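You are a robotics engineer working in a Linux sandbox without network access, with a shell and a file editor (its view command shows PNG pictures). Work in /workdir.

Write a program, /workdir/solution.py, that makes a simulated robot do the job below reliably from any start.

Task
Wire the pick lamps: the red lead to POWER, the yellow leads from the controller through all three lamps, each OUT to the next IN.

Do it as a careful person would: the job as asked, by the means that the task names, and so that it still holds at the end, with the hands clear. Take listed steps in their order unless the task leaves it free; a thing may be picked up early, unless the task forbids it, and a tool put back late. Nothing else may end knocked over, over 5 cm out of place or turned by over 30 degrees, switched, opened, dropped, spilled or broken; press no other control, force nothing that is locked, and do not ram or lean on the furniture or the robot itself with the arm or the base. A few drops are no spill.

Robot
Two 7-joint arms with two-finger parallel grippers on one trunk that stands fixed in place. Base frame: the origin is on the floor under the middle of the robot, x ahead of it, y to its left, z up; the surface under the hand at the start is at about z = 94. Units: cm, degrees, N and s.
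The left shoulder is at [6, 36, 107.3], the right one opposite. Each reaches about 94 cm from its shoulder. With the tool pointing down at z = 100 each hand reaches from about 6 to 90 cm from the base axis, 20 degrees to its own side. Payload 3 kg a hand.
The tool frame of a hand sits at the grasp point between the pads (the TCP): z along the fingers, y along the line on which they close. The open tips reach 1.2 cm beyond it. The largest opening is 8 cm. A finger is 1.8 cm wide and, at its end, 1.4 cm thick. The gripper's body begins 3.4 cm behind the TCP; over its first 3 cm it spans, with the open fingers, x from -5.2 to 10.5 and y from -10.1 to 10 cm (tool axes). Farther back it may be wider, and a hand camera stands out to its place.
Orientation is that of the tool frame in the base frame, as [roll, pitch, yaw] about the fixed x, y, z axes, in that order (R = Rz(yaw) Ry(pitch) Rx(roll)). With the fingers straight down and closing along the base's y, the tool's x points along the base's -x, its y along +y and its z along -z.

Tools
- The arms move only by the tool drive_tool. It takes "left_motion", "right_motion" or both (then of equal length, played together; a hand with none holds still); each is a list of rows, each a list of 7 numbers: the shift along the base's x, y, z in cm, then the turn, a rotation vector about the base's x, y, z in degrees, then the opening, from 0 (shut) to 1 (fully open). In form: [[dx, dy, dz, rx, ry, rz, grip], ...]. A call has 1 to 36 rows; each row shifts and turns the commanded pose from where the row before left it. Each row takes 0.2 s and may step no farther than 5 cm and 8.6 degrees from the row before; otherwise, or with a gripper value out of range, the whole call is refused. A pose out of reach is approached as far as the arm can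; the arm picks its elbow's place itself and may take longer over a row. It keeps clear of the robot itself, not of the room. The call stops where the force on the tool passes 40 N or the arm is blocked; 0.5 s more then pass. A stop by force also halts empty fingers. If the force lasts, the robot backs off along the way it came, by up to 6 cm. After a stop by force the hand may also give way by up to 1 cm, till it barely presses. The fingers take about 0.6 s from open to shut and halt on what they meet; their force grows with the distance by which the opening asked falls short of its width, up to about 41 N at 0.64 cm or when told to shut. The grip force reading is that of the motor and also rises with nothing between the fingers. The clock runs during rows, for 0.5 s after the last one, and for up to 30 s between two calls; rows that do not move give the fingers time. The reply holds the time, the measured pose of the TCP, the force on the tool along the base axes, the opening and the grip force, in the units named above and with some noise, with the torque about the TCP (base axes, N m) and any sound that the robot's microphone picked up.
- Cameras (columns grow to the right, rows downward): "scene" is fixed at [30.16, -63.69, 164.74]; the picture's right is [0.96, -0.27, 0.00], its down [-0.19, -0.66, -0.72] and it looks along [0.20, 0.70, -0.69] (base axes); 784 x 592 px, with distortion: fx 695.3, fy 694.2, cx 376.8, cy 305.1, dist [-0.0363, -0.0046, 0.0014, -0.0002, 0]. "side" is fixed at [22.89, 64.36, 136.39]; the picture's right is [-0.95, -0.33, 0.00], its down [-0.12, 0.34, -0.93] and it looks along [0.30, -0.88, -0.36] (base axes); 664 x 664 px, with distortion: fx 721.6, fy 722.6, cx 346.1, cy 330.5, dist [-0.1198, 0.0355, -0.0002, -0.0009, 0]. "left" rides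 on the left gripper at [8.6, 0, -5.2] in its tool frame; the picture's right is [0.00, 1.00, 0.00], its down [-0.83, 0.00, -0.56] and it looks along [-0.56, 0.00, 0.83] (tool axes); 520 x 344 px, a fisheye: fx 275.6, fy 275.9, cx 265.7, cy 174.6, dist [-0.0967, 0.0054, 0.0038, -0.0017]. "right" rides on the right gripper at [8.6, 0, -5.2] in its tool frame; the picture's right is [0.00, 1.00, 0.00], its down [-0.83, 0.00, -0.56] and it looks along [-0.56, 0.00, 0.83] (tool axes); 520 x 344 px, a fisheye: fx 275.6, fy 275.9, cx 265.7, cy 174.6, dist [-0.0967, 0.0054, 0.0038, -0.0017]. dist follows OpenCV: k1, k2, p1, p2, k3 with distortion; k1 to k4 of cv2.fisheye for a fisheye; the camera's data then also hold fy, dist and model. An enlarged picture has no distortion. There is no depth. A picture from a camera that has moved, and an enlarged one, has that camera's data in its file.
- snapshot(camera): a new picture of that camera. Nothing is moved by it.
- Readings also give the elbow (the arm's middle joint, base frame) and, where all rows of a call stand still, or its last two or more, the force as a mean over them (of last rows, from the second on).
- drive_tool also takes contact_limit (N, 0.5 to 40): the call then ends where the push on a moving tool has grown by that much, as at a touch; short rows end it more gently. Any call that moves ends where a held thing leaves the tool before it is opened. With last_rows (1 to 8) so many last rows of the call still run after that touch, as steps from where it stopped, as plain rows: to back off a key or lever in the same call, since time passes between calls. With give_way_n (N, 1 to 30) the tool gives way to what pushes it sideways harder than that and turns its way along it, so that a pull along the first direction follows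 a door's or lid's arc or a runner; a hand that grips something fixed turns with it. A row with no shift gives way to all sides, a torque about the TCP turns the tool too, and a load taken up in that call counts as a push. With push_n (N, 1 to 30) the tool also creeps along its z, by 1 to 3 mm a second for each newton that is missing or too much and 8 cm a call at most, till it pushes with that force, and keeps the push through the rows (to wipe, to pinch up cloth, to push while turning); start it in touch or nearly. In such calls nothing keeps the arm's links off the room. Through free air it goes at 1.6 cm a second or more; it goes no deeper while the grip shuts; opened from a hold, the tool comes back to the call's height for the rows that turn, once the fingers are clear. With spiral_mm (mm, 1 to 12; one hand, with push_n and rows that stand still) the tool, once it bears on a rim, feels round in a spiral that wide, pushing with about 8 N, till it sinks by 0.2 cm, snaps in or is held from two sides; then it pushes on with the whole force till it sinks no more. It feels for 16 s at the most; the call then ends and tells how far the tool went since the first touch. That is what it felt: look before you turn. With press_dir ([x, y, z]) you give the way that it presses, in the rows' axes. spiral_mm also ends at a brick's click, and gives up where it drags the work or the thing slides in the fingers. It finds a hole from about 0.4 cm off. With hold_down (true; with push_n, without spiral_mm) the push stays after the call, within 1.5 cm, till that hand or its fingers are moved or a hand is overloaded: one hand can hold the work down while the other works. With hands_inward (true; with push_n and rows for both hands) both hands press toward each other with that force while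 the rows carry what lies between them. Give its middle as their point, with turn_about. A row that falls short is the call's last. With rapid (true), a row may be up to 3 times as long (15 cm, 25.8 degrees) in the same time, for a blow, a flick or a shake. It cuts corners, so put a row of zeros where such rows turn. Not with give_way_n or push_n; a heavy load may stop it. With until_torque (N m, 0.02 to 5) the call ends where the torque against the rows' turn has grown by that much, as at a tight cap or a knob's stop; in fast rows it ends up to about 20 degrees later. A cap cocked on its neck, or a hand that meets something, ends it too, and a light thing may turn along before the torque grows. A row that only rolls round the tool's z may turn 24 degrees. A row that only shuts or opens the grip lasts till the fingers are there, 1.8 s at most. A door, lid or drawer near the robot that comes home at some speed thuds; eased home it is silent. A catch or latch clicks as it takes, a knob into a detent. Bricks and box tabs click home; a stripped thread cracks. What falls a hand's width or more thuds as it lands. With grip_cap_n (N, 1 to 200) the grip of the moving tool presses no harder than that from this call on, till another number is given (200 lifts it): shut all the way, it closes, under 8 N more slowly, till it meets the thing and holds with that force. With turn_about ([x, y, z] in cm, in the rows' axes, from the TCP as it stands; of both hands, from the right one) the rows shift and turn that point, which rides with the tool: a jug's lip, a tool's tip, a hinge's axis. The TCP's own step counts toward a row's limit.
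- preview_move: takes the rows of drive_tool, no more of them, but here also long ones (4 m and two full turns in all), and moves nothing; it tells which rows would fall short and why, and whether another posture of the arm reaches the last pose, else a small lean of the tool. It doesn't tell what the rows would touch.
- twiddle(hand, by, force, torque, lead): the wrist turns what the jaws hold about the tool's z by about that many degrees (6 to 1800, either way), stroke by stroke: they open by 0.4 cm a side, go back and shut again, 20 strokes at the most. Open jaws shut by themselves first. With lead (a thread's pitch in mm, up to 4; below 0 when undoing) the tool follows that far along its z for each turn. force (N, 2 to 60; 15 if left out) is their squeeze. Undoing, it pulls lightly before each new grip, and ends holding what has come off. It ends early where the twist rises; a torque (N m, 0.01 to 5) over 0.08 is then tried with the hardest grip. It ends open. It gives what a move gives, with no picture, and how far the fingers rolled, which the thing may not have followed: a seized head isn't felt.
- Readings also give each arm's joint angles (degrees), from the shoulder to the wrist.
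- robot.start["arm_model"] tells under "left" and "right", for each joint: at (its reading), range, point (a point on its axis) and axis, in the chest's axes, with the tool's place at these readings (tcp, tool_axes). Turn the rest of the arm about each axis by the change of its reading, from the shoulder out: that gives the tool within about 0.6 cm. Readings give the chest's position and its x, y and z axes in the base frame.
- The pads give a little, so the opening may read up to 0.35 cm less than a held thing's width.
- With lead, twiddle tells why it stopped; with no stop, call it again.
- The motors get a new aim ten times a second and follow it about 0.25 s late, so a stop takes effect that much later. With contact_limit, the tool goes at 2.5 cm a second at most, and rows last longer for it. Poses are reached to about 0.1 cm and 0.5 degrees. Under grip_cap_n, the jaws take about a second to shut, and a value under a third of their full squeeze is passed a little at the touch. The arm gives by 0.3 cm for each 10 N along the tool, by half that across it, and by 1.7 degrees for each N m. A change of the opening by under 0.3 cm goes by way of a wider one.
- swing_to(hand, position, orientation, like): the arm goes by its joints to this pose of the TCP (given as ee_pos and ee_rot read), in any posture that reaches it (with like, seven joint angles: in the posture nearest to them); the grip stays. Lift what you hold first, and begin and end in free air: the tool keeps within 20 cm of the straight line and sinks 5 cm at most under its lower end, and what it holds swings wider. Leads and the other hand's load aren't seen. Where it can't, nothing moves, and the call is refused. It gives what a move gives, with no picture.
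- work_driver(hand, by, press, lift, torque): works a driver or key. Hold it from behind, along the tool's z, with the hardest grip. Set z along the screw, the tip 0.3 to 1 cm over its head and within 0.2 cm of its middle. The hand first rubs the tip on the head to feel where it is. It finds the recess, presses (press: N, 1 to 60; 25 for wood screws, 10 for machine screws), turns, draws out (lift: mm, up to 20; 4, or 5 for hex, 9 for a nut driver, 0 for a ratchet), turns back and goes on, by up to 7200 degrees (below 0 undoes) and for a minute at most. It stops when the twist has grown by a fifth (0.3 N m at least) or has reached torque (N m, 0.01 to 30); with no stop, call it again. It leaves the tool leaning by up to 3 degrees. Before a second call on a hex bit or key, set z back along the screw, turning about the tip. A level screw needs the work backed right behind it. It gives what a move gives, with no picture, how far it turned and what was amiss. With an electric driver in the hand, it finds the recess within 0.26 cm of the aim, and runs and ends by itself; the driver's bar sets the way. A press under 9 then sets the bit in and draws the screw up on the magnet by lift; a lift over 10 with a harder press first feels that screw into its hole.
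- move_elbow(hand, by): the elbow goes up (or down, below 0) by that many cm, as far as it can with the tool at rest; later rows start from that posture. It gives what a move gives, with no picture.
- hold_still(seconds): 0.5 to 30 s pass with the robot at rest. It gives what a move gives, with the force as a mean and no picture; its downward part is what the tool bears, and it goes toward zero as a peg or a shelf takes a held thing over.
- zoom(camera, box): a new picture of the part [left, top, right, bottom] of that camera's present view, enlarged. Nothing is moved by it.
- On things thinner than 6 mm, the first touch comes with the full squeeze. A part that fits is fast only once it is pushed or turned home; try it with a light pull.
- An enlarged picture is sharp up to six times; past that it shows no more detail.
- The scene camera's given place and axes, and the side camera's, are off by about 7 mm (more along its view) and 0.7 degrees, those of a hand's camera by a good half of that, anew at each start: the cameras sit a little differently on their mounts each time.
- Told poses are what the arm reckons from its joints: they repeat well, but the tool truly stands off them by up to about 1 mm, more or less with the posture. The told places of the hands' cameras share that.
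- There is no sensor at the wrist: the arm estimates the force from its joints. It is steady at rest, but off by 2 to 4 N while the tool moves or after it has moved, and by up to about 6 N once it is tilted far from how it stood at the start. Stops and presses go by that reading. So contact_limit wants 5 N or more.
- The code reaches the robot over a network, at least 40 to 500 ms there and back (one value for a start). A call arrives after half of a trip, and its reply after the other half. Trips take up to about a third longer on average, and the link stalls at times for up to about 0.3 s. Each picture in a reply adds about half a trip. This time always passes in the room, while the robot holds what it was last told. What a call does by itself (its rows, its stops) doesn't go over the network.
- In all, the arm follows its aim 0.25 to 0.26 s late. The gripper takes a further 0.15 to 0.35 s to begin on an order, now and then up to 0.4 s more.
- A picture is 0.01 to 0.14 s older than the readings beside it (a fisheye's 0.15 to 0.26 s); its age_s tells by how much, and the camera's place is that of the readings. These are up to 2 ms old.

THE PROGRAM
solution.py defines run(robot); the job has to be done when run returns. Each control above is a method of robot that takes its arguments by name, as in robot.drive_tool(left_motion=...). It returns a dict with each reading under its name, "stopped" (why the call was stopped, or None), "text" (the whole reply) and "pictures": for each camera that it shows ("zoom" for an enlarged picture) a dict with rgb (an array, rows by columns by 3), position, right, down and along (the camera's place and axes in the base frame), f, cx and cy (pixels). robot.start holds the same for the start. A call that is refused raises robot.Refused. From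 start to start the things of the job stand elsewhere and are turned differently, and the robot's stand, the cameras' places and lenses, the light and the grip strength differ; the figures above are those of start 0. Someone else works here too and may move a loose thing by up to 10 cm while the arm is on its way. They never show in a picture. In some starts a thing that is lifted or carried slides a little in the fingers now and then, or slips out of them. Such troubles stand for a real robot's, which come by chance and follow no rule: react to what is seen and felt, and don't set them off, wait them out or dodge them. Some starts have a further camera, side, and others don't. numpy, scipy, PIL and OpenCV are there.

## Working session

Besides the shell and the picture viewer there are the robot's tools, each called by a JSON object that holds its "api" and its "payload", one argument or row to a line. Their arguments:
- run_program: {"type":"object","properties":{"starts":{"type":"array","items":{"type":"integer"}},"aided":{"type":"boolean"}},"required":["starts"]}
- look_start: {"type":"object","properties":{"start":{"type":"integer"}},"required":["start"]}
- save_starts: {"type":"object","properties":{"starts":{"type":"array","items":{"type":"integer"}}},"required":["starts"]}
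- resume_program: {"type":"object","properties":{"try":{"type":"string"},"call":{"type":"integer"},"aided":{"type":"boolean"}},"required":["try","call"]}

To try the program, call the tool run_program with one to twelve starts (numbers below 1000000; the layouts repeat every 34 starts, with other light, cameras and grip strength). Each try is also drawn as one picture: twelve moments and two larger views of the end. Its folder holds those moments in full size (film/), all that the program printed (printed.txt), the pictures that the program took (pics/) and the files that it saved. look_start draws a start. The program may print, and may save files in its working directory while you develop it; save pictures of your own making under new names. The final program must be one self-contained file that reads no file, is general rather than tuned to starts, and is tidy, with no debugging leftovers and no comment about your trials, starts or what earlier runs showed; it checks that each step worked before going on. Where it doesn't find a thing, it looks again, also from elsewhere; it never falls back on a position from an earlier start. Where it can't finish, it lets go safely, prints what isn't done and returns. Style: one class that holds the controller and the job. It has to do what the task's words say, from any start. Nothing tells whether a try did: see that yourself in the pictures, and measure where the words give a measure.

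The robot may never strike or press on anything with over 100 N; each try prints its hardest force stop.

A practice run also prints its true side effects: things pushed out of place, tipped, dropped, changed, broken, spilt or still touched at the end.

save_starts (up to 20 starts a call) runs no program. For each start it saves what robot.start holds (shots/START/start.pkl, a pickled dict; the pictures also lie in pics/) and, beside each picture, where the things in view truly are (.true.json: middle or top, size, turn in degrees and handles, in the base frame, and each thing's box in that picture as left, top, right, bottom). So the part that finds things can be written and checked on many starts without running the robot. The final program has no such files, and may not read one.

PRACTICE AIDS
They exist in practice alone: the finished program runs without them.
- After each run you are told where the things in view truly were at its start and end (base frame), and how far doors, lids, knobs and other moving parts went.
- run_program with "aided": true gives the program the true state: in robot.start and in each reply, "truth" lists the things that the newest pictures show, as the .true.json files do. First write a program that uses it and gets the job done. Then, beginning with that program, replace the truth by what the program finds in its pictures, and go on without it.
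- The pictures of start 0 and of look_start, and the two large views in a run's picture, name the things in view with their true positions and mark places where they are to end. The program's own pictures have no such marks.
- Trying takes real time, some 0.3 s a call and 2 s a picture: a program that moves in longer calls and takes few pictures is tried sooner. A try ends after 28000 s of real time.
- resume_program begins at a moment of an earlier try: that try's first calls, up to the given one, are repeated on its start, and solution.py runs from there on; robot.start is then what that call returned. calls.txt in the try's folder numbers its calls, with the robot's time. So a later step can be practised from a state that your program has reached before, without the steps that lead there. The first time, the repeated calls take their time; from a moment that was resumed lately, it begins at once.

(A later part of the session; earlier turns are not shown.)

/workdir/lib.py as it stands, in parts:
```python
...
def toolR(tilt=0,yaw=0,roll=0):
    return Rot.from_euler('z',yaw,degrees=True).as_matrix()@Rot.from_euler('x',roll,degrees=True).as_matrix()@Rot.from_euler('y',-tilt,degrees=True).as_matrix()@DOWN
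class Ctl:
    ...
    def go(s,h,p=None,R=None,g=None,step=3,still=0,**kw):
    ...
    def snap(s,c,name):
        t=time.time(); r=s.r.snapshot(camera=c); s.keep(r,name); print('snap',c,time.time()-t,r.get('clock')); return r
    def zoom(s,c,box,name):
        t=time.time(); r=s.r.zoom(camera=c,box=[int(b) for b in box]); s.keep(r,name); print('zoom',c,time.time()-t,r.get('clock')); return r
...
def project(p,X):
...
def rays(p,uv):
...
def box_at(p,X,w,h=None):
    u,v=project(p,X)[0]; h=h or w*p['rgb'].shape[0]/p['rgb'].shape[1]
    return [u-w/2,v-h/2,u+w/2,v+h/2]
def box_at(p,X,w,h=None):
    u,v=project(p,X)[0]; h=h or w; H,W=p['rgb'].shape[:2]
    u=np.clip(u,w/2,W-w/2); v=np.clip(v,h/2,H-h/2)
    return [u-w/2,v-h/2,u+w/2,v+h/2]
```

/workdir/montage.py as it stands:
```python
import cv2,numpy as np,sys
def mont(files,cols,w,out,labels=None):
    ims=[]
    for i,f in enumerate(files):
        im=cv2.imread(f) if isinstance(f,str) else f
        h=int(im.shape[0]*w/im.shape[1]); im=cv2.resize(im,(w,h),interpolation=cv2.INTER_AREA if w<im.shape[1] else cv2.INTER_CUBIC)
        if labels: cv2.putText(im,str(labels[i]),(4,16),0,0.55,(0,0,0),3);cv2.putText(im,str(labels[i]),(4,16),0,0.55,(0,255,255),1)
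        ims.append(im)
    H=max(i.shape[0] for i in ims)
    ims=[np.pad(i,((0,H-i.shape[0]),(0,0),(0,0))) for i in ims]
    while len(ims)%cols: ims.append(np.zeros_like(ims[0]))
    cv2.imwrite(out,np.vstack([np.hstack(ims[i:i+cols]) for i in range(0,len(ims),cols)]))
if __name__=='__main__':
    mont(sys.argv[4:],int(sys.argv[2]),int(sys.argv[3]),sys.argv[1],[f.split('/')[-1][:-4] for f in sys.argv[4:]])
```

{"api": "run_program", "payload": {
  "starts": [0]
}}

```text
start 0: the program ran to its end; ended at 15 s after 14 calls; force stops 0; side effects: none; picture: runs/005_start0/film.png
truly, at the start (base frame, cm): red lead middle [51.9, 15.7, 94.4]; red plug middle [58.0, 10.9, 94.8], turned -86.0 degrees; yellow lead middle [47.0, 1.8, 94.3]; yellow plug middle [55.4, 5.6, 94.8], turned -91.0 degrees; yellow plug middle [55.3, -2.4, 94.8], turned -91.0 degrees; yellow lead middle [44.9, -12.1, 94.3]; yellow plug middle [53.6, -9.1, 94.8], turned -97.0 degrees; yellow plug middle [52.7, -17.1, 94.8], turned -97.0 degrees; yellow lead middle [44.2, -23.7, 94.3]; yellow plug middle [53.5, -23.2, 94.8], turned -112.0 degrees; yellow plug middle [50.5, -30.6, 94.8], turned -112.0 degrees; terminal power switch middle [68.0, -44.0, 115.8], turned to 30.0 degrees (shut -30.0, open 30.0); dish lid middle [81.0, -25.8, 111.6], turned -90.0 degrees; pumpkin slice middle [80.8, -25.6, 108.5], turned -90.0 degrees; next order key middle [68.4, -52.5, 116.2], slid to -0.0 (shut 0.0, open 0.3); long dish middle [81.0, -25.6, 108.7], turned -90.0 degrees
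truly, at the end (base frame, cm): red lead middle [51.9, 15.7, 94.4]; red plug middle [58.0, 10.9, 94.8], turned -86.0 degrees; yellow lead middle [47.0, 1.8, 94.3]; yellow plug middle [55.4, 5.6, 94.8], turned -91.0 degrees; yellow plug middle [55.3, -2.4, 94.8], turned -91.0 degrees; yellow lead middle [44.9, -12.1, 94.3]; yellow plug middle [53.6, -9.1, 94.8], turned -97.0 degrees; yellow plug middle [52.7, -17.1, 94.8], turned -97.0 degrees; yellow lead middle [44.2, -23.7, 94.3]; yellow plug middle [53.5, -23.2, 94.8], turned -112.0 degrees; yellow plug middle [50.5, -30.6, 94.8], turned -112.0 degrees; dish lid middle [81.0, -25.8, 111.6], turned -90.0 degrees; terminal power switch middle [68.0, -44.0, 115.8], turned to 30.0 degrees (shut -30.0, open 30.0); pumpkin slice middle [80.8, -25.6, 108.5], turned -90.0 degrees; long dish middle [81.0, -25.6, 108.7], turned -90.0 degrees; top tool drawer unit drawer middle [62.5, 4.7, 81.9], slid to 0.0 (shut 0.0, open 48.0)
truly, parts that move: terminal power switch turns from -30 (shut) to 30 (open) degrees: 30 at the start, 30 to 30 on the way, 30 at the end; next order key slides from 0 (shut) to 3 (open) mm: -0 at the start, -0 to -0 on the way, -0 at the end; top tool drawer unit drawer slides from 0 (shut) to 480 (open) mm: 0 at the start, 0 to 0 on the way, 0 at the end
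/workdir/runs/005_start0 <class '__main__.Robot'> ['Refused', 'start']
go left [ 45.  30. 125.] -> [44.97, 29.91, 125.01] rot [-179.9, 0.1, 179.9] F [-0.4, -1.0, -0.5] M [0.1, -0.18, 0.04] op 7.99 gf 0.0 t 2.3 stop None wall 2.7 pics []
clock: 2.3
left_ee_pos: [44.97, 29.91, 125.01]
left_ee_rot: [-179.9, 0.1, 179.9]
left_ft_force: [-0.4, -1.0, -0.5]
left_moment: [0.1, -0.18, 0.04]
left_opening: 7.99
left_grasp_force: 0.0
left_joint angles: [11.0, -29.0, -1.6, 121.3, -0.7, 87.6, 9.5]
left_elbow: [-1.91, 37.8, 138.88]
right_ee_pos: [52.59, -24.49, 128.33]
right_ee_rot: [-179.9, -0.1, 179.9]
right_ft_force: [0.1, 1.0, -0.2]
right_moment: [-0.17, -0.06, -0.05]
right_opening: 7.99
right_grasp_force: 0.1
right_joint angles: [7.0, -12.9, 6.0, 101.6, 1.3, 91.4, 12.9]
right_elbow: [6.8, -35.0, 139.91]
left joints allow a turn about the tool's z of: [290.0, -120.0]
chest position: [0.02, -0.02, 107.29]
chest axes: [[1.0, 0.0, -0.0001], [0.0, 1.0, 0.0001], [0.0001, -0.0001, 1.0]]
go right [ 52. -17. 106.] -> [51.97, -16.89, 106.04] rot [180.0, 14.7, 179.9] F [0.2, 2.6, 0.0] M [-0.22, -0.06, 0.19] op 2.76 gf 0.1 t 5.2 stop None wall 3.2 pics []
snap right 2.9591519832611084 None
taken
zoom right 1.982330560684204 None
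3.46 times; it has an f, cx and cy of its own {'position': array([ 42.32, -16.92, 108.87]), 'right': array([0.0017, 1.    , 0.0011]), 'down': array([ 0.656 , -0.002 ,  0.7547]), 'along': array([ 7.547e-01, -5.000e-04, -6.560e-01]), 'f': 953.3, 'cx': 262.8, 'cy': -15.6, 'age_s': 0.204, 'rgb': (520, 520, 3)}
zoom right 1.3894855976104736 None
go right [ 56. -17. 100.] -> [55.99, -16.88, 100.04] rot [180.0, 14.7, 179.9] F [-0.1, 0.5, -0.1] M [-0.06, 0.1, 0.08] op 2.76 gf 0.1 t 9.0 stop None wall 2.2 pics []
snap right 1.646789312362671 None
zoom right 1.5004949569702148 None
zoom right 1.7486193180084229 None
snap scene 2.9870567321777344 None
zoom scene 2.0575802326202393 None
snap side 2.0283915996551514 None
zoom side 1.8691139221191406 None
go right [ 50. -17. 115.] -> [49.95, -16.95, 115.0] rot [179.7, 0.2, 180.0] F [0.6, 1.4, -0.5] M [-0.2, 0.18, 0.23] op 2.76 gf 0.0 t 15.2 stop None wall 2.4 pics []
```

```bash
cd /workdir; ls runs/005_start0/pics/*.png; python3 montage.py v/a.png 3 620 runs/005_start0/pics/0{04,05,06,08,09,10,12,14}_*.png
```

```text
runs/005_start0/pics/000_left.png
runs/005_start0/pics/000_right.png
runs/005_start0/pics/000_scene.png
runs/005_start0/pics/000_side.png
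runs/005_start0/pics/004_right.png
runs/005_start0/pics/005_zoom.png
runs/005_start0/pics/006_zoom.png
runs/005_start0/pics/008_right.png
runs/005_start0/pics/009_zoom.png
runs/005_start0/pics/010_zoom.png
runs/005_start0/pics/012_scene.png
runs/005_start0/pics/013_zoom.png
runs/005_start0/pics/014_side.png
runs/005_start0/pics/015_zoom.png
```

View /workdir/v/a.png

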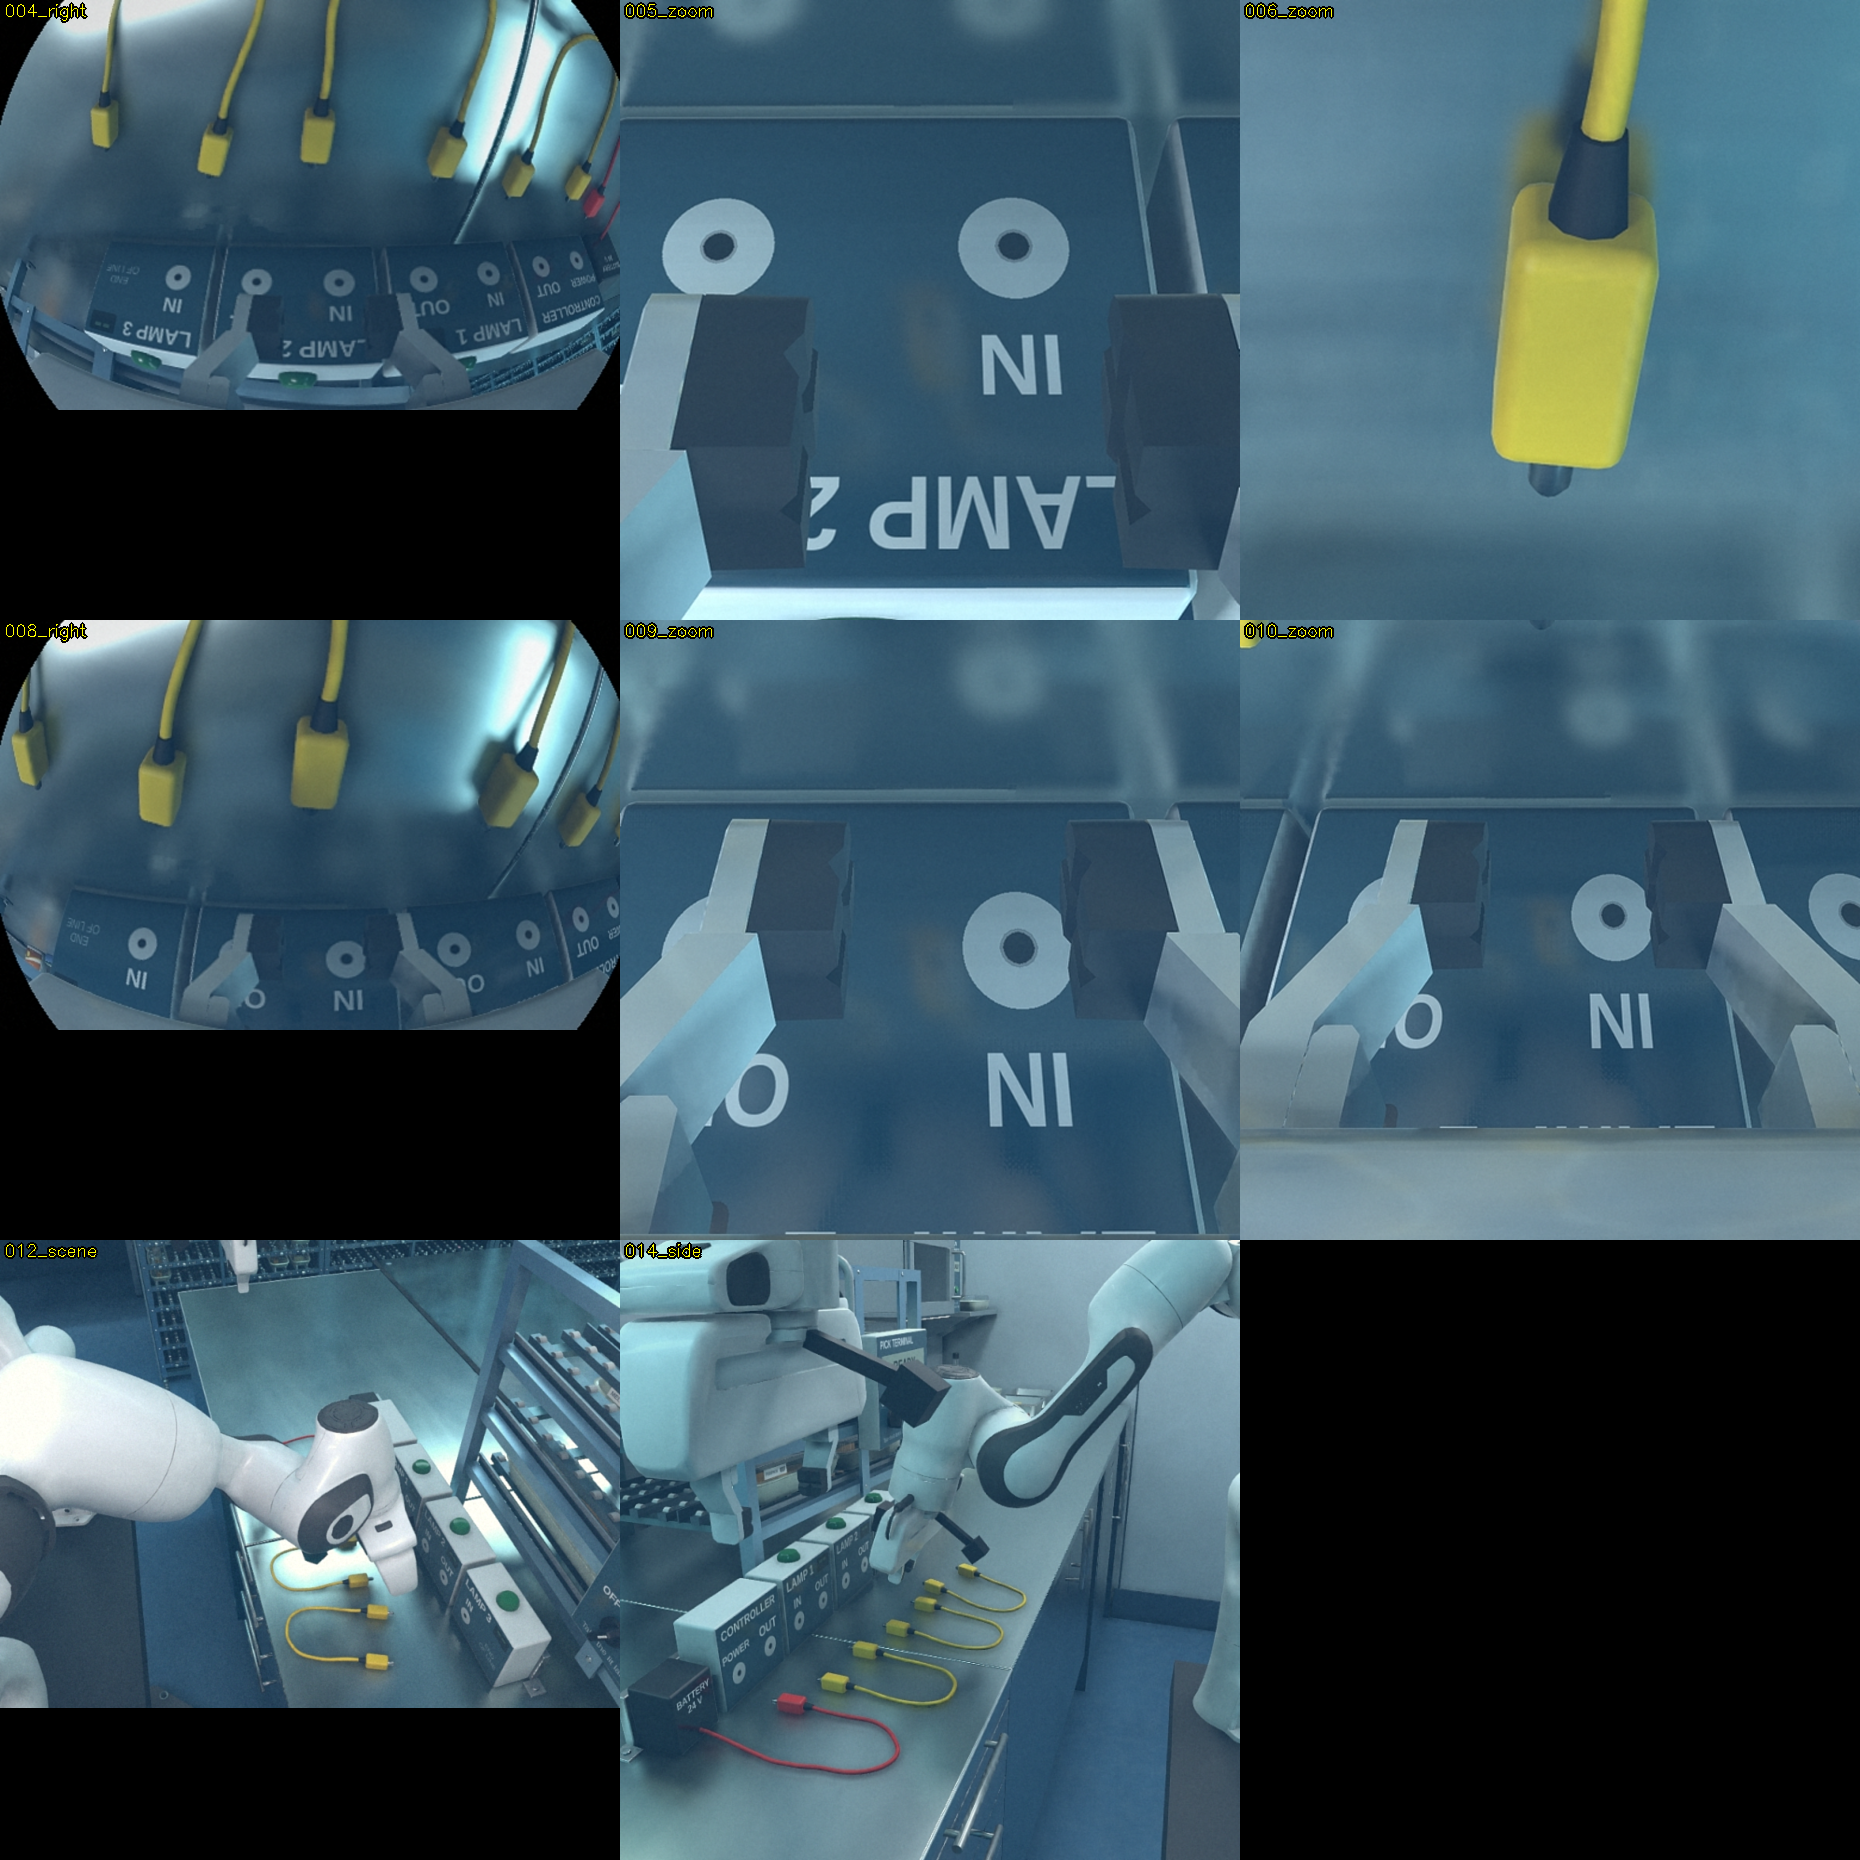

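```bash
cd /workdir; cat > m1.py <<'E'
from lib import *
import glob
def L(n,d='runs/005_start0'):
    r=pickle.load(open(f'{d}/{n}.pkl','rb')); return list(r['pictures'].values())[0]
def rings(p):
    g=cv2.cvtColor(p['rgb'],cv2.COLOR_RGB2GRAY)
    out=[]
    for t in range(70,200,10):
        cs,h=cv2.findContours((g>t).astype(np.uint8),cv2.RETR_CCOMP,cv2.CHAIN_APPROX_NONE)
        if h is None: continue
        for c,hh in zip(cs,h[0]):
            if hh[3]<0 and hh[2]>=0 and len(c)>20:
                e=cv2.fitEllipse(c); a=cv2.contourArea(c)
                if abs(a/(np.pi/4*e[1][0]*e[1][1])-1)<0.03 and cv2.contourArea(cs[hh[2]])<0.2*a and np.linalg.norm(cs[hh[2]].mean(0)[0]-e[0])<2:
                    out.append((*e[0],*e[1],t,np.sqrt(cv2.contourArea(cs[hh[2]])/a)))
    out=np.array(out); res=[]
    while len(out):
        m=np.hypot(*(out[:,:2]-out[0,:2]).T)<3; res.append(np.median(out[m],0)); out=out[~m]
    return sorted(res,key=lambda r:r[0])
def tri(obs):
    A=np.zeros((3,3));b=np.zeros(3)
    for p,uv in obs:
        d=rays(p,uv)[0];M=np.eye(3)-np.outer(d,d);A+=M;b+=M@p['position']
    return np.linalg.solve(A,b)
if __name__=='__main__':
  for n in ['a','b','az','bz','bz2','d','dz','c']:
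    p=L(n); print(n,p['position'])
    for r in rings(p):
        d=rays(p,r[:2])[0]; X=p['position']+d*(64.2-p['position'][0])/d[0]
        print('  ',np.round(r,2),np.round(X,2))
  a,b=L('a'),L('b')
  ra,rb=rings(a),rings(b)
  for r in ra:
    best=min(rb,key=lambda q:np.linalg.norm(project(a,tri([(a,r[:2]),(b,q[:2])]))[0]-r[:2]))
    X=tri([(a,r[:2]),(b,best[:2])]);print(X,project(a,X)[0]-r[:2])
E
python3 m1.py; python3 montage.py v/a.png 2 800 runs/005_start0/pics/01{3,5}_*.png
```

```text
a [ 42.32 -16.93 108.87]
   [149.01 232.54  18.54  21.56  90.     0.34] [ 64.2  -28.3   97.28]
   [214.73 236.39  20.22  23.29 100.     0.42] [ 64.2  -21.59  97.27]
   [283.93 237.03  21.44  25.08  75.     0.36] [ 64.2  -15.32  97.27]
   [354.88 234.16  19.54  22.59  75.     0.38] [64.2  -8.59 97.27]
   [4.0933e+02 2.2915e+02 1.6120e+01 1.9910e+01 7.0000e+01 3.7000e-01] [64.2  -2.32 97.25]
   [4.5342e+02 2.2327e+02 1.1700e+01 1.7140e+01 7.5000e+01 4.1000e-01] [64.2   4.43 97.25]
   [4.8311e+02 2.1801e+02 8.7500e+00 1.5300e+01 7.5000e+01 3.9000e-01] [64.2  10.71 97.24]
b [ 46.31 -16.9  102.85]
   [119.07 271.35  23.01  26.34  90.     0.33] [ 64.2  -28.21  97.13]
   [289.55 284.49  29.96  32.    80.     0.36] [ 64.2  -15.31  97.13]
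   [3.8046e+02 2.7627e+02 2.6990e+01 2.7910e+01 7.5000e+01 3.5000e-01] [64.2  -8.56 97.12]
   [4.4250e+02 2.6395e+02 1.8750e+01 2.4100e+01 7.5000e+01 3.6000e-01] [64.2  -2.3  97.12]
   [4.8663e+02 2.5093e+02 1.2380e+01 2.0580e+01 7.5000e+01 3.6000e-01] [64.2   4.42 97.12]
   [5.1361e+02 2.4051e+02 8.3000e+00 1.7720e+01 7.5000e+01 3.8000e-01] [64.2  10.68 97.09]
az [ 42.32 -16.92 108.87]
   [ 82.11 207.59  78.84  94.98 145.     0.35] [ 64.2  -21.51  97.31]
   [3.2971e+02 2.0771e+02 8.3520e+01 9.2870e+01 9.5000e+01 2.9000e-01] [ 64.2  -15.25  97.33]
bz [ 46.31 -16.9  102.85]
bz2 [ 46.31 -16.9  102.85]
d [ 22.89  64.36 136.39]
   [1.2701e+02 4.6308e+02 1.1820e+01 2.3030e+01 9.0000e+01 3.8000e-01] [64.2  12.55 97.95]
   [1.6038e+02 4.3411e+02 1.0560e+01 2.1580e+01 8.5000e+01 3.7000e-01] [64.2   6.29 98.01]
   [1.9149e+02 4.0711e+02 8.9200e+00 2.0110e+01 8.0000e+01 3.8000e-01] [64.2  -0.38 98.08]
   [2.1703e+02 3.8512e+02 7.9500e+00 1.8510e+01 8.0000e+01 3.6000e-01] [64.2  -6.6  98.13]
   [241.4  364.03   6.97  17.32  85.     0.4 ] [ 64.2  -13.29  98.19]
dz [ 22.89  64.36 136.39]
   [2.915e+01 4.523e+02 2.834e+01 6.306e+01 9.500e+01 3.100e-01] [64.2  -6.67 98.04]
   [1.1007e+02 3.8287e+02 2.4670e+01 5.8520e+01 1.0500e+02 3.2000e-01] [ 64.2  -13.35  98.09]
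   [1.7672e+02 3.2565e+02 2.2130e+01 5.5380e+01 1.1000e+02 3.1000e-01] [ 64.2  -19.56  98.14]
c [ 30.16 -63.69 164.74]
   [5.6057e+02 4.2618e+02 7.8600e+00 2.0200e+01 8.5000e+01 3.7000e-01] [ 64.2  -22.34  98.29]
   [5.8813e+02 4.7470e+02 8.6000e+00 2.1640e+01 9.5000e+01 3.7000e-01] [ 64.2  -29.15  98.22]
[ 64.91626306 -28.66821885  96.90008079] [0.01416747 0.00821727]
[ 52.24650854 -19.70832307 102.21020749] [-11.51628839 -28.12062584]
[ 64.83220751 -15.26248555  96.93123746] [ 0.10081061 -0.02909818]
[64.71567706 -8.3597487  96.97304297] [ 0.28610968 -0.21397155]
[64.57923659 -2.03084789 97.01985688] [ 0.19797338 -0.24906572]
[64.61675139  4.87504437 97.0032513 ] [ 0.11773338 -0.20876574]
[64.63805869 11.30572617 96.97370955] [ 0.10247491 -0.22315153]
```

View /workdir/v/a.png

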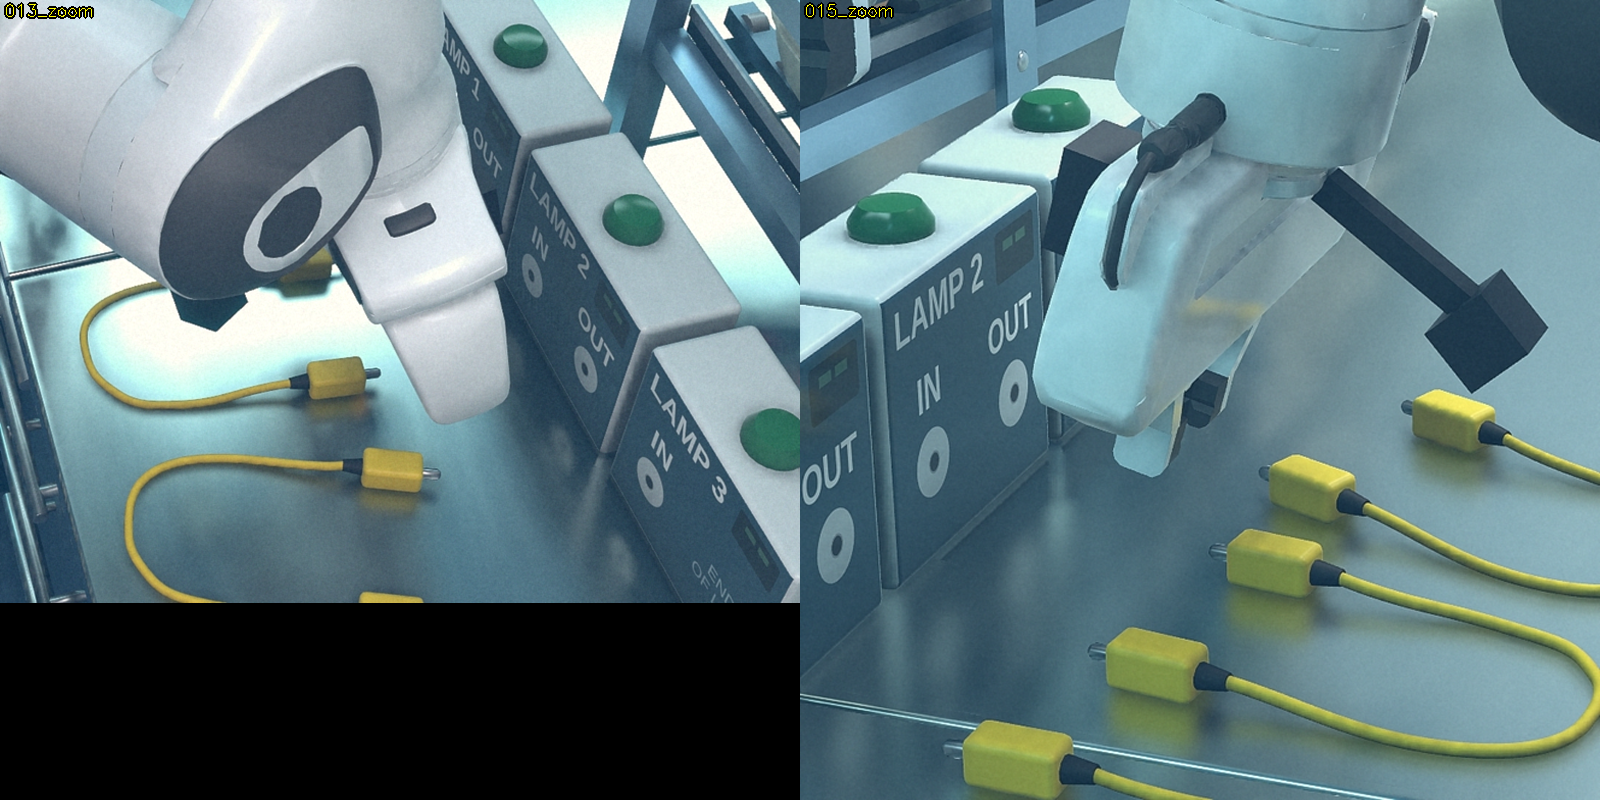

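```bash
cd /workdir; cat > solution.py <<'E'
import sys,os
sys.path.insert(0,'/workdir')
from lib import *
def run(robot):
    c=Ctl(robot)
    c.go('left',[35,50,110])
    r=c.go('right',[45,-5,112],toolR(0,-71),g=0.25,still=2)
    r=c.snap('side','a'); p=r['pictures']['side']
    z=c.zoom('side',box_at(p,[45,-5,118],240),'az')
    r=c.go('right',[45,-5,112],toolR(0,19),g=0.25,still=2)
    z=c.zoom('side',box_at(p,[45,-5,118],240),'bz')
    r=c.go('right',[45,-5,112],toolR(0,90),g=0.25,still=2)
    z=c.zoom('side',box_at(p,[45,-5,118],240),'cz')
    r=c.go('right',[45,-5,112],toolR(0,19,-20),g=0.25,still=2)
    z=c.zoom('side',box_at(p,[45,-5,118],240),'dz')
    r=c.go('right',[45,-5,112],toolR(0,19,20),g=0.25,still=2)
    z=c.zoom('side',box_at(p,[45,-5,118],240),'ez')
    c.go('right',[50,-17,115],toolR(0))
E
```

```text
(no output)
```

{"api": "run_program", "payload": {
  "starts": [0]
}}

```text
start 0: the program ran to its end; ended at 28 s after 13 calls; force stops 0; side effects: none; picture: runs/006_start0/film.png
truly, at the start (base frame, cm): red lead middle [51.9, 15.7, 94.4]; red plug middle [58.0, 10.9, 94.8], turned -86.0 degrees; yellow lead middle [47.0, 1.8, 94.3]; yellow plug middle [55.4, 5.6, 94.8], turned -91.0 degrees; yellow plug middle [55.3, -2.4, 94.8], turned -91.0 degrees; yellow lead middle [44.9, -12.1, 94.3]; yellow plug middle [53.6, -9.1, 94.8], turned -97.0 degrees; yellow plug middle [52.7, -17.1, 94.8], turned -97.0 degrees; yellow lead middle [44.2, -23.7, 94.3]; yellow plug middle [53.5, -23.2, 94.8], turned -112.0 degrees; yellow plug middle [50.5, -30.6, 94.8], turned -112.0 degrees; terminal power switch middle [68.0, -44.0, 115.8], turned to 30.0 degrees (shut -30.0, open 30.0); dish lid middle [81.0, -25.8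, 111.6], turned -90.0 degrees; pumpkin slice middle [80.8, -25.6, 108.5], turned -90.0 degrees; next order key middle [68.4, -52.5, 116.2], slid to -0.0 (shut 0.0, open 0.3); long dish middle [81.0, -25.6, 108.7], turned -90.0 degrees
truly, at the end (base frame, cm): red lead middle [51.9, 15.7, 94.4]; red plug middle [58.0, 10.9, 94.8], turned -86.0 degrees; yellow lead middle [47.0, 1.8, 94.3]; yellow plug middle [55.4, 5.6, 94.8], turned -91.0 degrees; yellow plug middle [55.3, -2.4, 94.8], turned -91.0 degrees; yellow lead middle [44.9, -12.1, 94.3]; yellow plug middle [53.6, -9.1, 94.8], turned -97.0 degrees; yellow plug middle [52.7, -17.1, 94.8], turned -97.0 degrees; yellow lead middle [44.2, -23.7, 94.3]; yellow plug middle [53.5, -23.2, 94.8], turned -112.0 degrees; yellow plug middle [50.5, -30.6, 94.8], turned -112.0 degrees; dish lid middle [81.0, -25.8, 111.6], turned -90.0 degrees; terminal power switch middle [68.0, -44.0, 115.8], turned to 30.0 degrees (shut -30.0, open 30.0); pumpkin slice middle [80.8, -25.6, 108.5], turned -90.0 degrees; long dish middle [81.0, -25.6, 108.7], turned -90.0 degrees; next order key middle [68.4, -52.5, 116.2], slid to -0.0 (shut 0.0, open 0.3)
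truly, parts that move: terminal power switch turns from -30 (shut) to 30 (open) degrees: 30 at the start, 30 to 30 on the way, 30 at the end; next order key slides from 0 (shut) to 3 (open) mm: -0 at the start, -0 to -0 on the way, -0 at the end; top tool drawer unit drawer slides from 0 (shut) to 480 (open) mm: 0 at the start, 0 to 0 on the way, 0 at the end
go left [ 35.  50. 110.] -> [34.99, 49.95, 110.08] rot [-179.9, 0.1, 179.9] F [0.2, -0.2, -0.9] M [0.02, -0.04, 0.01] op 7.99 gf 0.0 t 3.9 stop None wall 4.1 pics []
go right [ 45.  -5. 112.] -> [45.04, -5.06, 112.03] rot [-179.9, -0.1, 108.8] F [0.6, -0.1, -2.1] M [-0.06, 0.14, 0.25] op 1.96 gf 0.1 t 7.6 stop None wall 4.0 pics []
snap side 3.0620715618133545 None
zoom side 1.7659716606140137 None
go right [ 45.  -5. 112.] -> [45.02, -4.99, 112.03] rot [179.9, 0.0, -161.0] F [-0.2, -0.1, -0.5] M [-0.02, 0.0, 0.15] op 1.96 gf 0.1 t 13.1 stop None wall 4.3 pics []
zoom side 2.5774154663085938 None
go right [ 45.  -5. 112.] -> [45.05, -4.99, 112.04] rot [179.8, 0.0, -89.9] F [0.5, 0.6, 0.4] M [-0.09, 0.01, 0.24] op 1.96 gf 0.0 t 17.4 stop None wall 3.9 pics []
zoom side 1.620607614517212 None
go right [ 45.  -5. 112.] -> [45.02, -5.01, 112.0] rot [-160.0, 0.2, -160.7] F [-0.2, 0.9, -0.8] M [-0.18, 0.08, 0.29] op 1.96 gf 0.1 t 22.0 stop None wall 4.8 pics []
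zoom side 2.2208199501037598 None
go right [ 45.  -5. 112.] -> [45.03, -5.03, 112.02] rot [160.3, 0.2, -161.2] F [1.4, 1.5, 1.3] M [-0.29, 0.3, 0.08] op 1.96 gf 0.1 t 25.2 stop None wall 2.9 pics []
zoom side 1.4618756771087646 None
go right [ 50. -17. 115.] -> [50.09, -17.03, 115.04] rot [-179.8, 0.3, -179.8] F [-0.2, 1.5, 0.6] M [-0.26, 0.07, 0.02] op 1.96 gf 0.1 t 27.8 stop None wall 2.0 pics []
```

```bash
cd /workdir; python3 - <<'E'
from m1 import *
from montage import mont
ims=[]
for n,R,yy in [('az',toolR(0,-71),0),('bz',toolR(0,19),0),('cz',toolR(0,90),0),('dz',toolR(0,19,-20),0)]:
    p=L(n,'runs/006_start0'); im=p['rgb'][...,::-1].copy()
    if n in('bz','dz'):
      for x in range(-8,13,2):
        for z in range(-14,3,2):
            u=project(p,np.array([45,-5,112])+R@[x,0,z])[0]; cv2.circle(im,tuple(np.round(u).astype(int)),2,(0,0,255) if x and z else (0,255,0),-1)
    ims.append(im)
mont(ims,2,800,'v/a.png')
E
```

```text
(no output)
```

View /workdir/v/a.png

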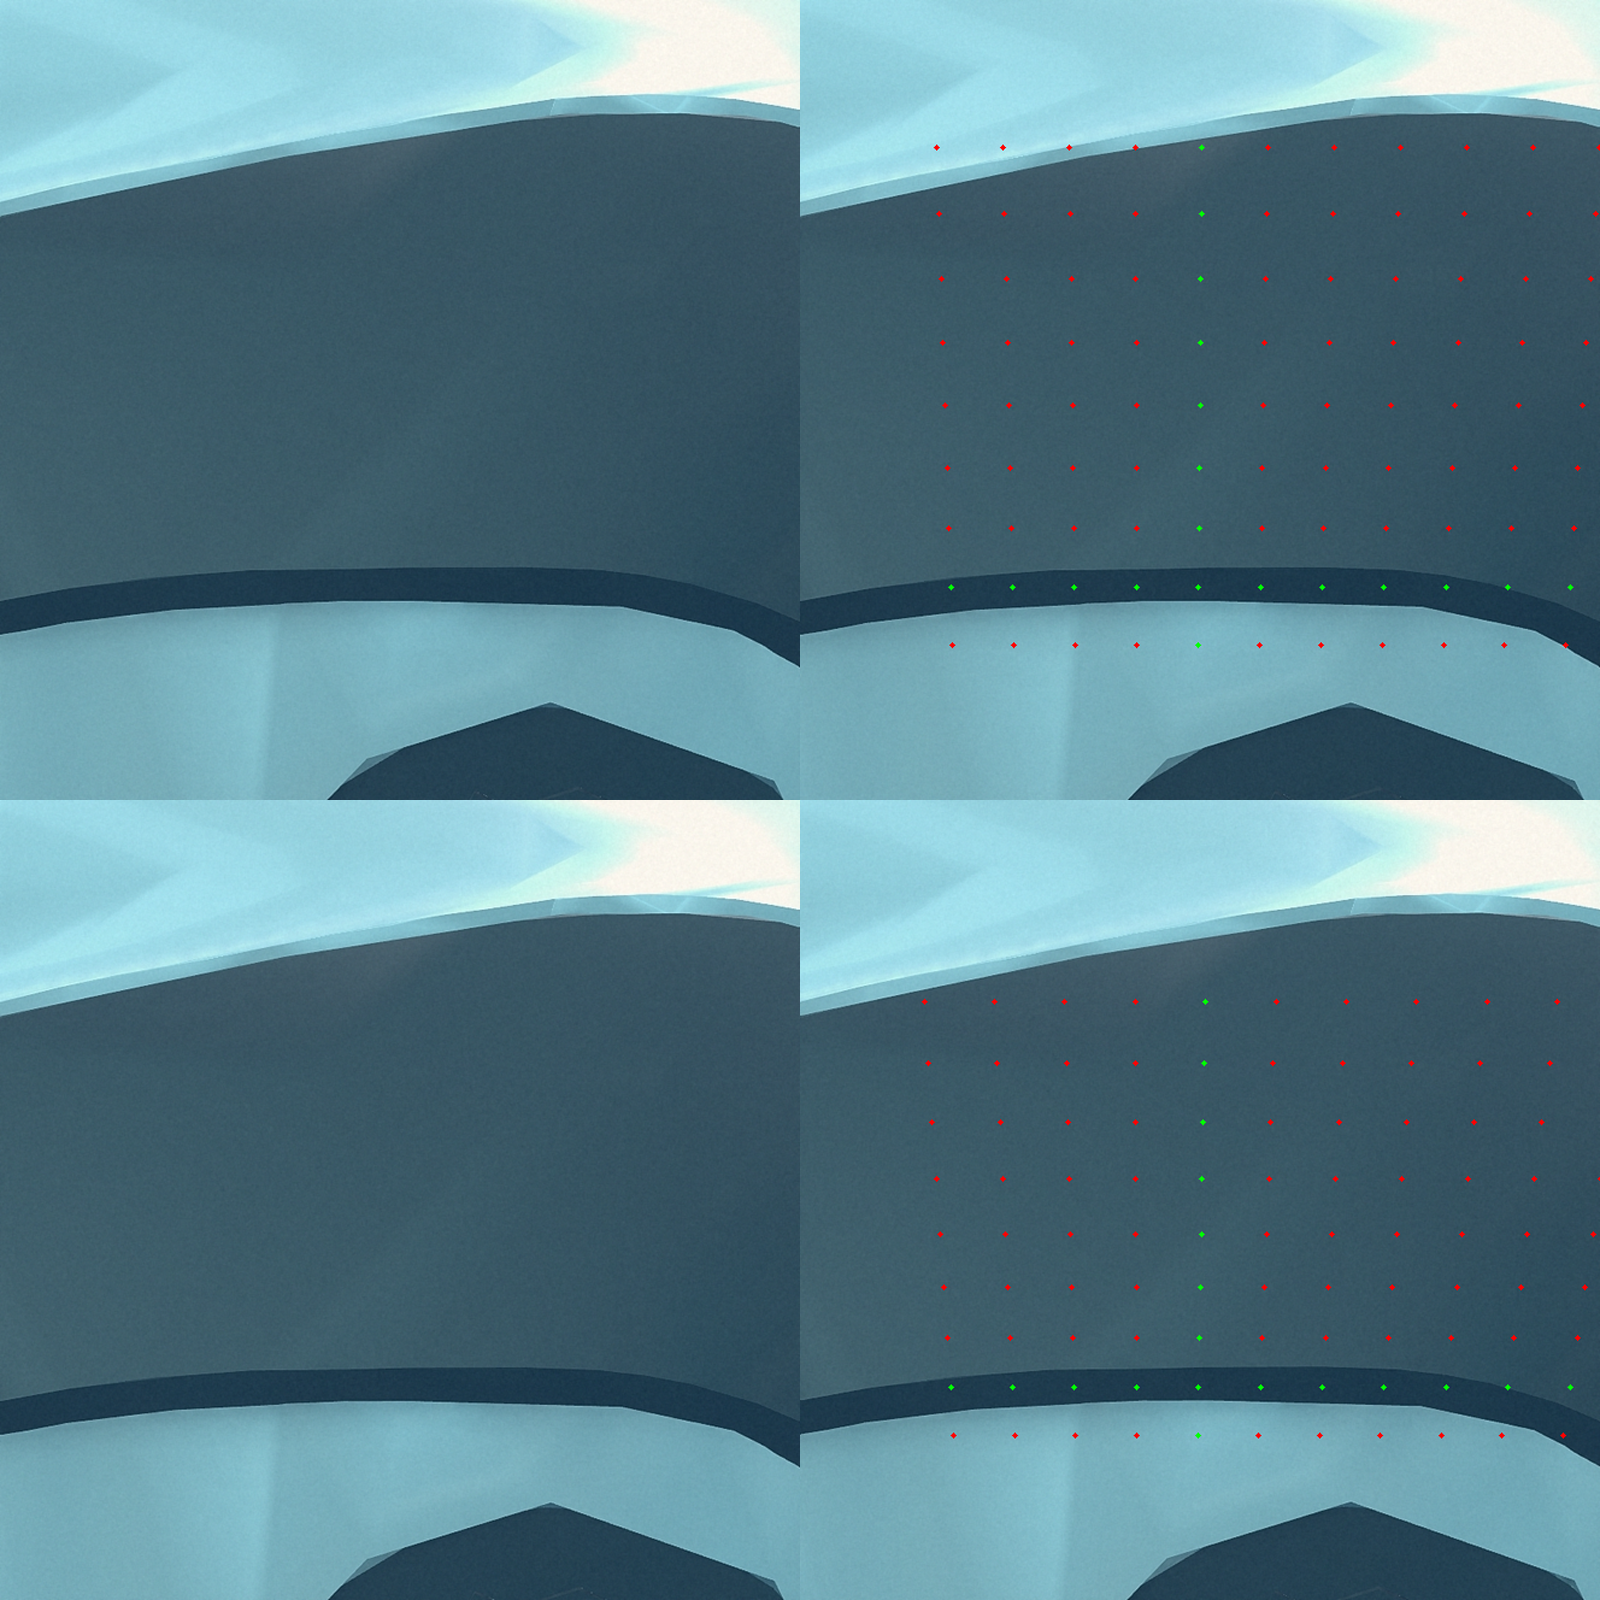

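```bash
cd /workdir; cat > solution.py <<'E'
import sys,os
sys.path.insert(0,'/workdir')
from lib import *
def run(robot):
    c=Ctl(robot)
    c.go('left',[60,25,130])
    P=np.array([42,-5,104])
    r=c.go('right',P,toolR(0,-75),g=0.25,still=2)
    p=robot.start['pictures']['side']
    z=c.zoom('side',box_at(p,P+[0,0,6],240),'az')
    r=c.go('right',P,toolR(0,15,-20),g=0.25,still=2)
    z=c.zoom('side',box_at(p,P+[0,0,6],240),'bz')
    r=c.go('right',P,toolR(0,90),g=0.25,still=2)
    z=c.zoom('side',box_at(p,P+[0,0,6],240),'cz')
    r=c.go('right',P,toolR(0,15,20),g=0.25,still=2)
    z=c.zoom('side',box_at(p,P+[0,0,6],240),'dz')
    c.go('right',[50,-17,115],toolR(0))
E
```

```text
(no output)
```

{"api": "run_program", "payload": {
  "starts": [0]
}}

```text
start 0: the program ran to its end; ended at 23 s after 10 calls; force stops 0; side effects: none; picture: runs/007_start0/film.png
truly, at the start (base frame, cm): red lead middle [51.9, 15.7, 94.4]; red plug middle [58.0, 10.9, 94.8], turned -86.0 degrees; yellow lead middle [47.0, 1.8, 94.3]; yellow plug middle [55.4, 5.6, 94.8], turned -91.0 degrees; yellow plug middle [55.3, -2.4, 94.8], turned -91.0 degrees; yellow lead middle [44.9, -12.1, 94.3]; yellow plug middle [53.6, -9.1, 94.8], turned -97.0 degrees; yellow plug middle [52.7, -17.1, 94.8], turned -97.0 degrees; yellow lead middle [44.2, -23.7, 94.3]; yellow plug middle [53.5, -23.2, 94.8], turned -112.0 degrees; yellow plug middle [50.5, -30.6, 94.8], turned -112.0 degrees; terminal power switch middle [68.0, -44.0, 115.8], turned to 30.0 degrees (shut -30.0, open 30.0); dish lid middle [81.0, -25.8, 111.6], turned -90.0 degrees; pumpkin slice middle [80.8, -25.6, 108.5], turned -90.0 degrees; next order key middle [68.4, -52.5, 116.2], slid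 to -0.0 (shut 0.0, open 0.3); long dish middle [81.0, -25.6, 108.7], turned -90.0 degrees
truly, at the end (base frame, cm): red lead middle [51.9, 15.7, 94.4]; red plug middle [58.0, 10.9, 94.8], turned -86.0 degrees; yellow lead middle [47.0, 1.8, 94.3]; yellow plug middle [55.4, 5.6, 94.8], turned -91.0 degrees; yellow plug middle [55.3, -2.4, 94.8], turned -91.0 degrees; yellow lead middle [44.9, -12.1, 94.3]; yellow plug middle [53.6, -9.1, 94.8], turned -97.0 degrees; yellow plug middle [52.7, -17.1, 94.8], turned -97.0 degrees; yellow lead middle [44.2, -23.7, 94.3]; yellow plug middle [53.5, -23.2, 94.8], turned -112.0 degrees; yellow plug middle [50.5, -30.6, 94.8], turned -112.0 degrees; dish lid middle [81.0, -25.8, 111.6], turned -90.0 degrees; pumpkin slice middle [80.8, -25.6, 108.5], turned -90.0 degrees; terminal power switch middle [68.0, -44.0, 115.8], turned to 30.0 degrees (shut -30.0, open 30.0); long dish middle [81.0, -25.6, 108.7], turned -90.0 degrees; next order key middle [68.4, -52.5, 116.2], slid to -0.0 (shut 0.0, open 0.3)
truly, parts that move: terminal power switch turns from -30 (shut) to 30 (open) degrees: 30 at the start, 30 to 30 on the way, 30 at the end; next order key slides from 0 (shut) to 3 (open) mm: -0 at the start, -0 to -0 on the way, -0 at the end; top tool drawer unit drawer slides from 0 (shut) to 480 (open) mm: 0 at the start, 0 to 0 on the way, 0 at the end; second tool drawer unit drawer slides from 0 (shut) to 480 (open) mm: 0 at the start, 0 to 0 on the way, 0 at the end
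go left [ 60.  25. 130.] -> [59.98, 25.03, 130.06] rot [-179.9, 0.1, 180.0] F [-0.2, 0.0, -0.7] M [-0.07, -0.07, -0.03] op 7.99 gf 0.0 t 1.6 stop None wall 1.9 pics []
go right [ 42.  -5. 104.] -> [41.99, -4.98, 104.05] rot [179.9, 0.2, 105.0] F [-0.4, 2.6, -0.1] M [-0.32, -0.05, 0.29] op 1.96 gf 0.1 t 5.4 stop None wall 3.8 pics []
zoom side 3.127225160598755 None
go right [ 42.  -5. 104.] -> [42.07, -4.94, 104.03] rot [-160.1, 0.1, -165.0] F [0.9, 1.3, -1.8] M [-0.26, -0.1, 0.08] op 1.96 gf 0.1 t 10.5 stop None wall 4.3 pics []
zoom side 2.52699875831604 None
go right [ 42.  -5. 104.] -> [41.98, -4.94, 104.02] rot [179.8, 0.3, -90.1] F [-1.0, -0.8, 0.9] M [0.13, 0.11, 0.3] op 1.96 gf 0.0 t 15.1 stop None wall 3.8 pics []
zoom side 1.7761342525482178 None
go right [ 42.  -5. 104.] -> [42.08, -4.96, 104.06] rot [160.0, 0.0, -164.9] F [1.0, -0.3, -0.8] M [-0.08, 0.32, 0.34] op 1.96 gf 0.0 t 19.6 stop None wall 4.5 pics []
zoom side 2.534149408340454 None
go right [ 50. -17. 115.] -> [50.05, -16.94, 115.07] rot [179.7, 0.1, 179.9] F [0.4, 2.2, -0.3] M [-0.18, 0.07, 0.04] op 1.96 gf 0.0 t 22.4 stop None wall 2.6 pics []
```

```bash
cd /workdir; python3 - <<'E'
from m1 import *
from montage import mont
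ims=[]
for n,R,yy in [('az',toolR(0,-75),0),('bz',toolR(0,15,-20),0),('cz',toolR(0,90),0),('dz',toolR(0,15,20),0)]:
    p=L(n,'runs/007_start0'); im=p['rgb'][...,::-1].copy()
    if n in('bz','dz'):
      for x in range(-8,13,2):
        for z in range(-14,3,2):
            u=project(p,np.array([42,-5,104])+R@[x,0,z])[0]; cv2.circle(im,tuple(np.round(u).astype(int)),2,(0,0,255) if x and z else (0,255,0),-1)
    ims.append(im)
mont(ims,2,750,'v/a.png')
E
```

```text
(no output)
```

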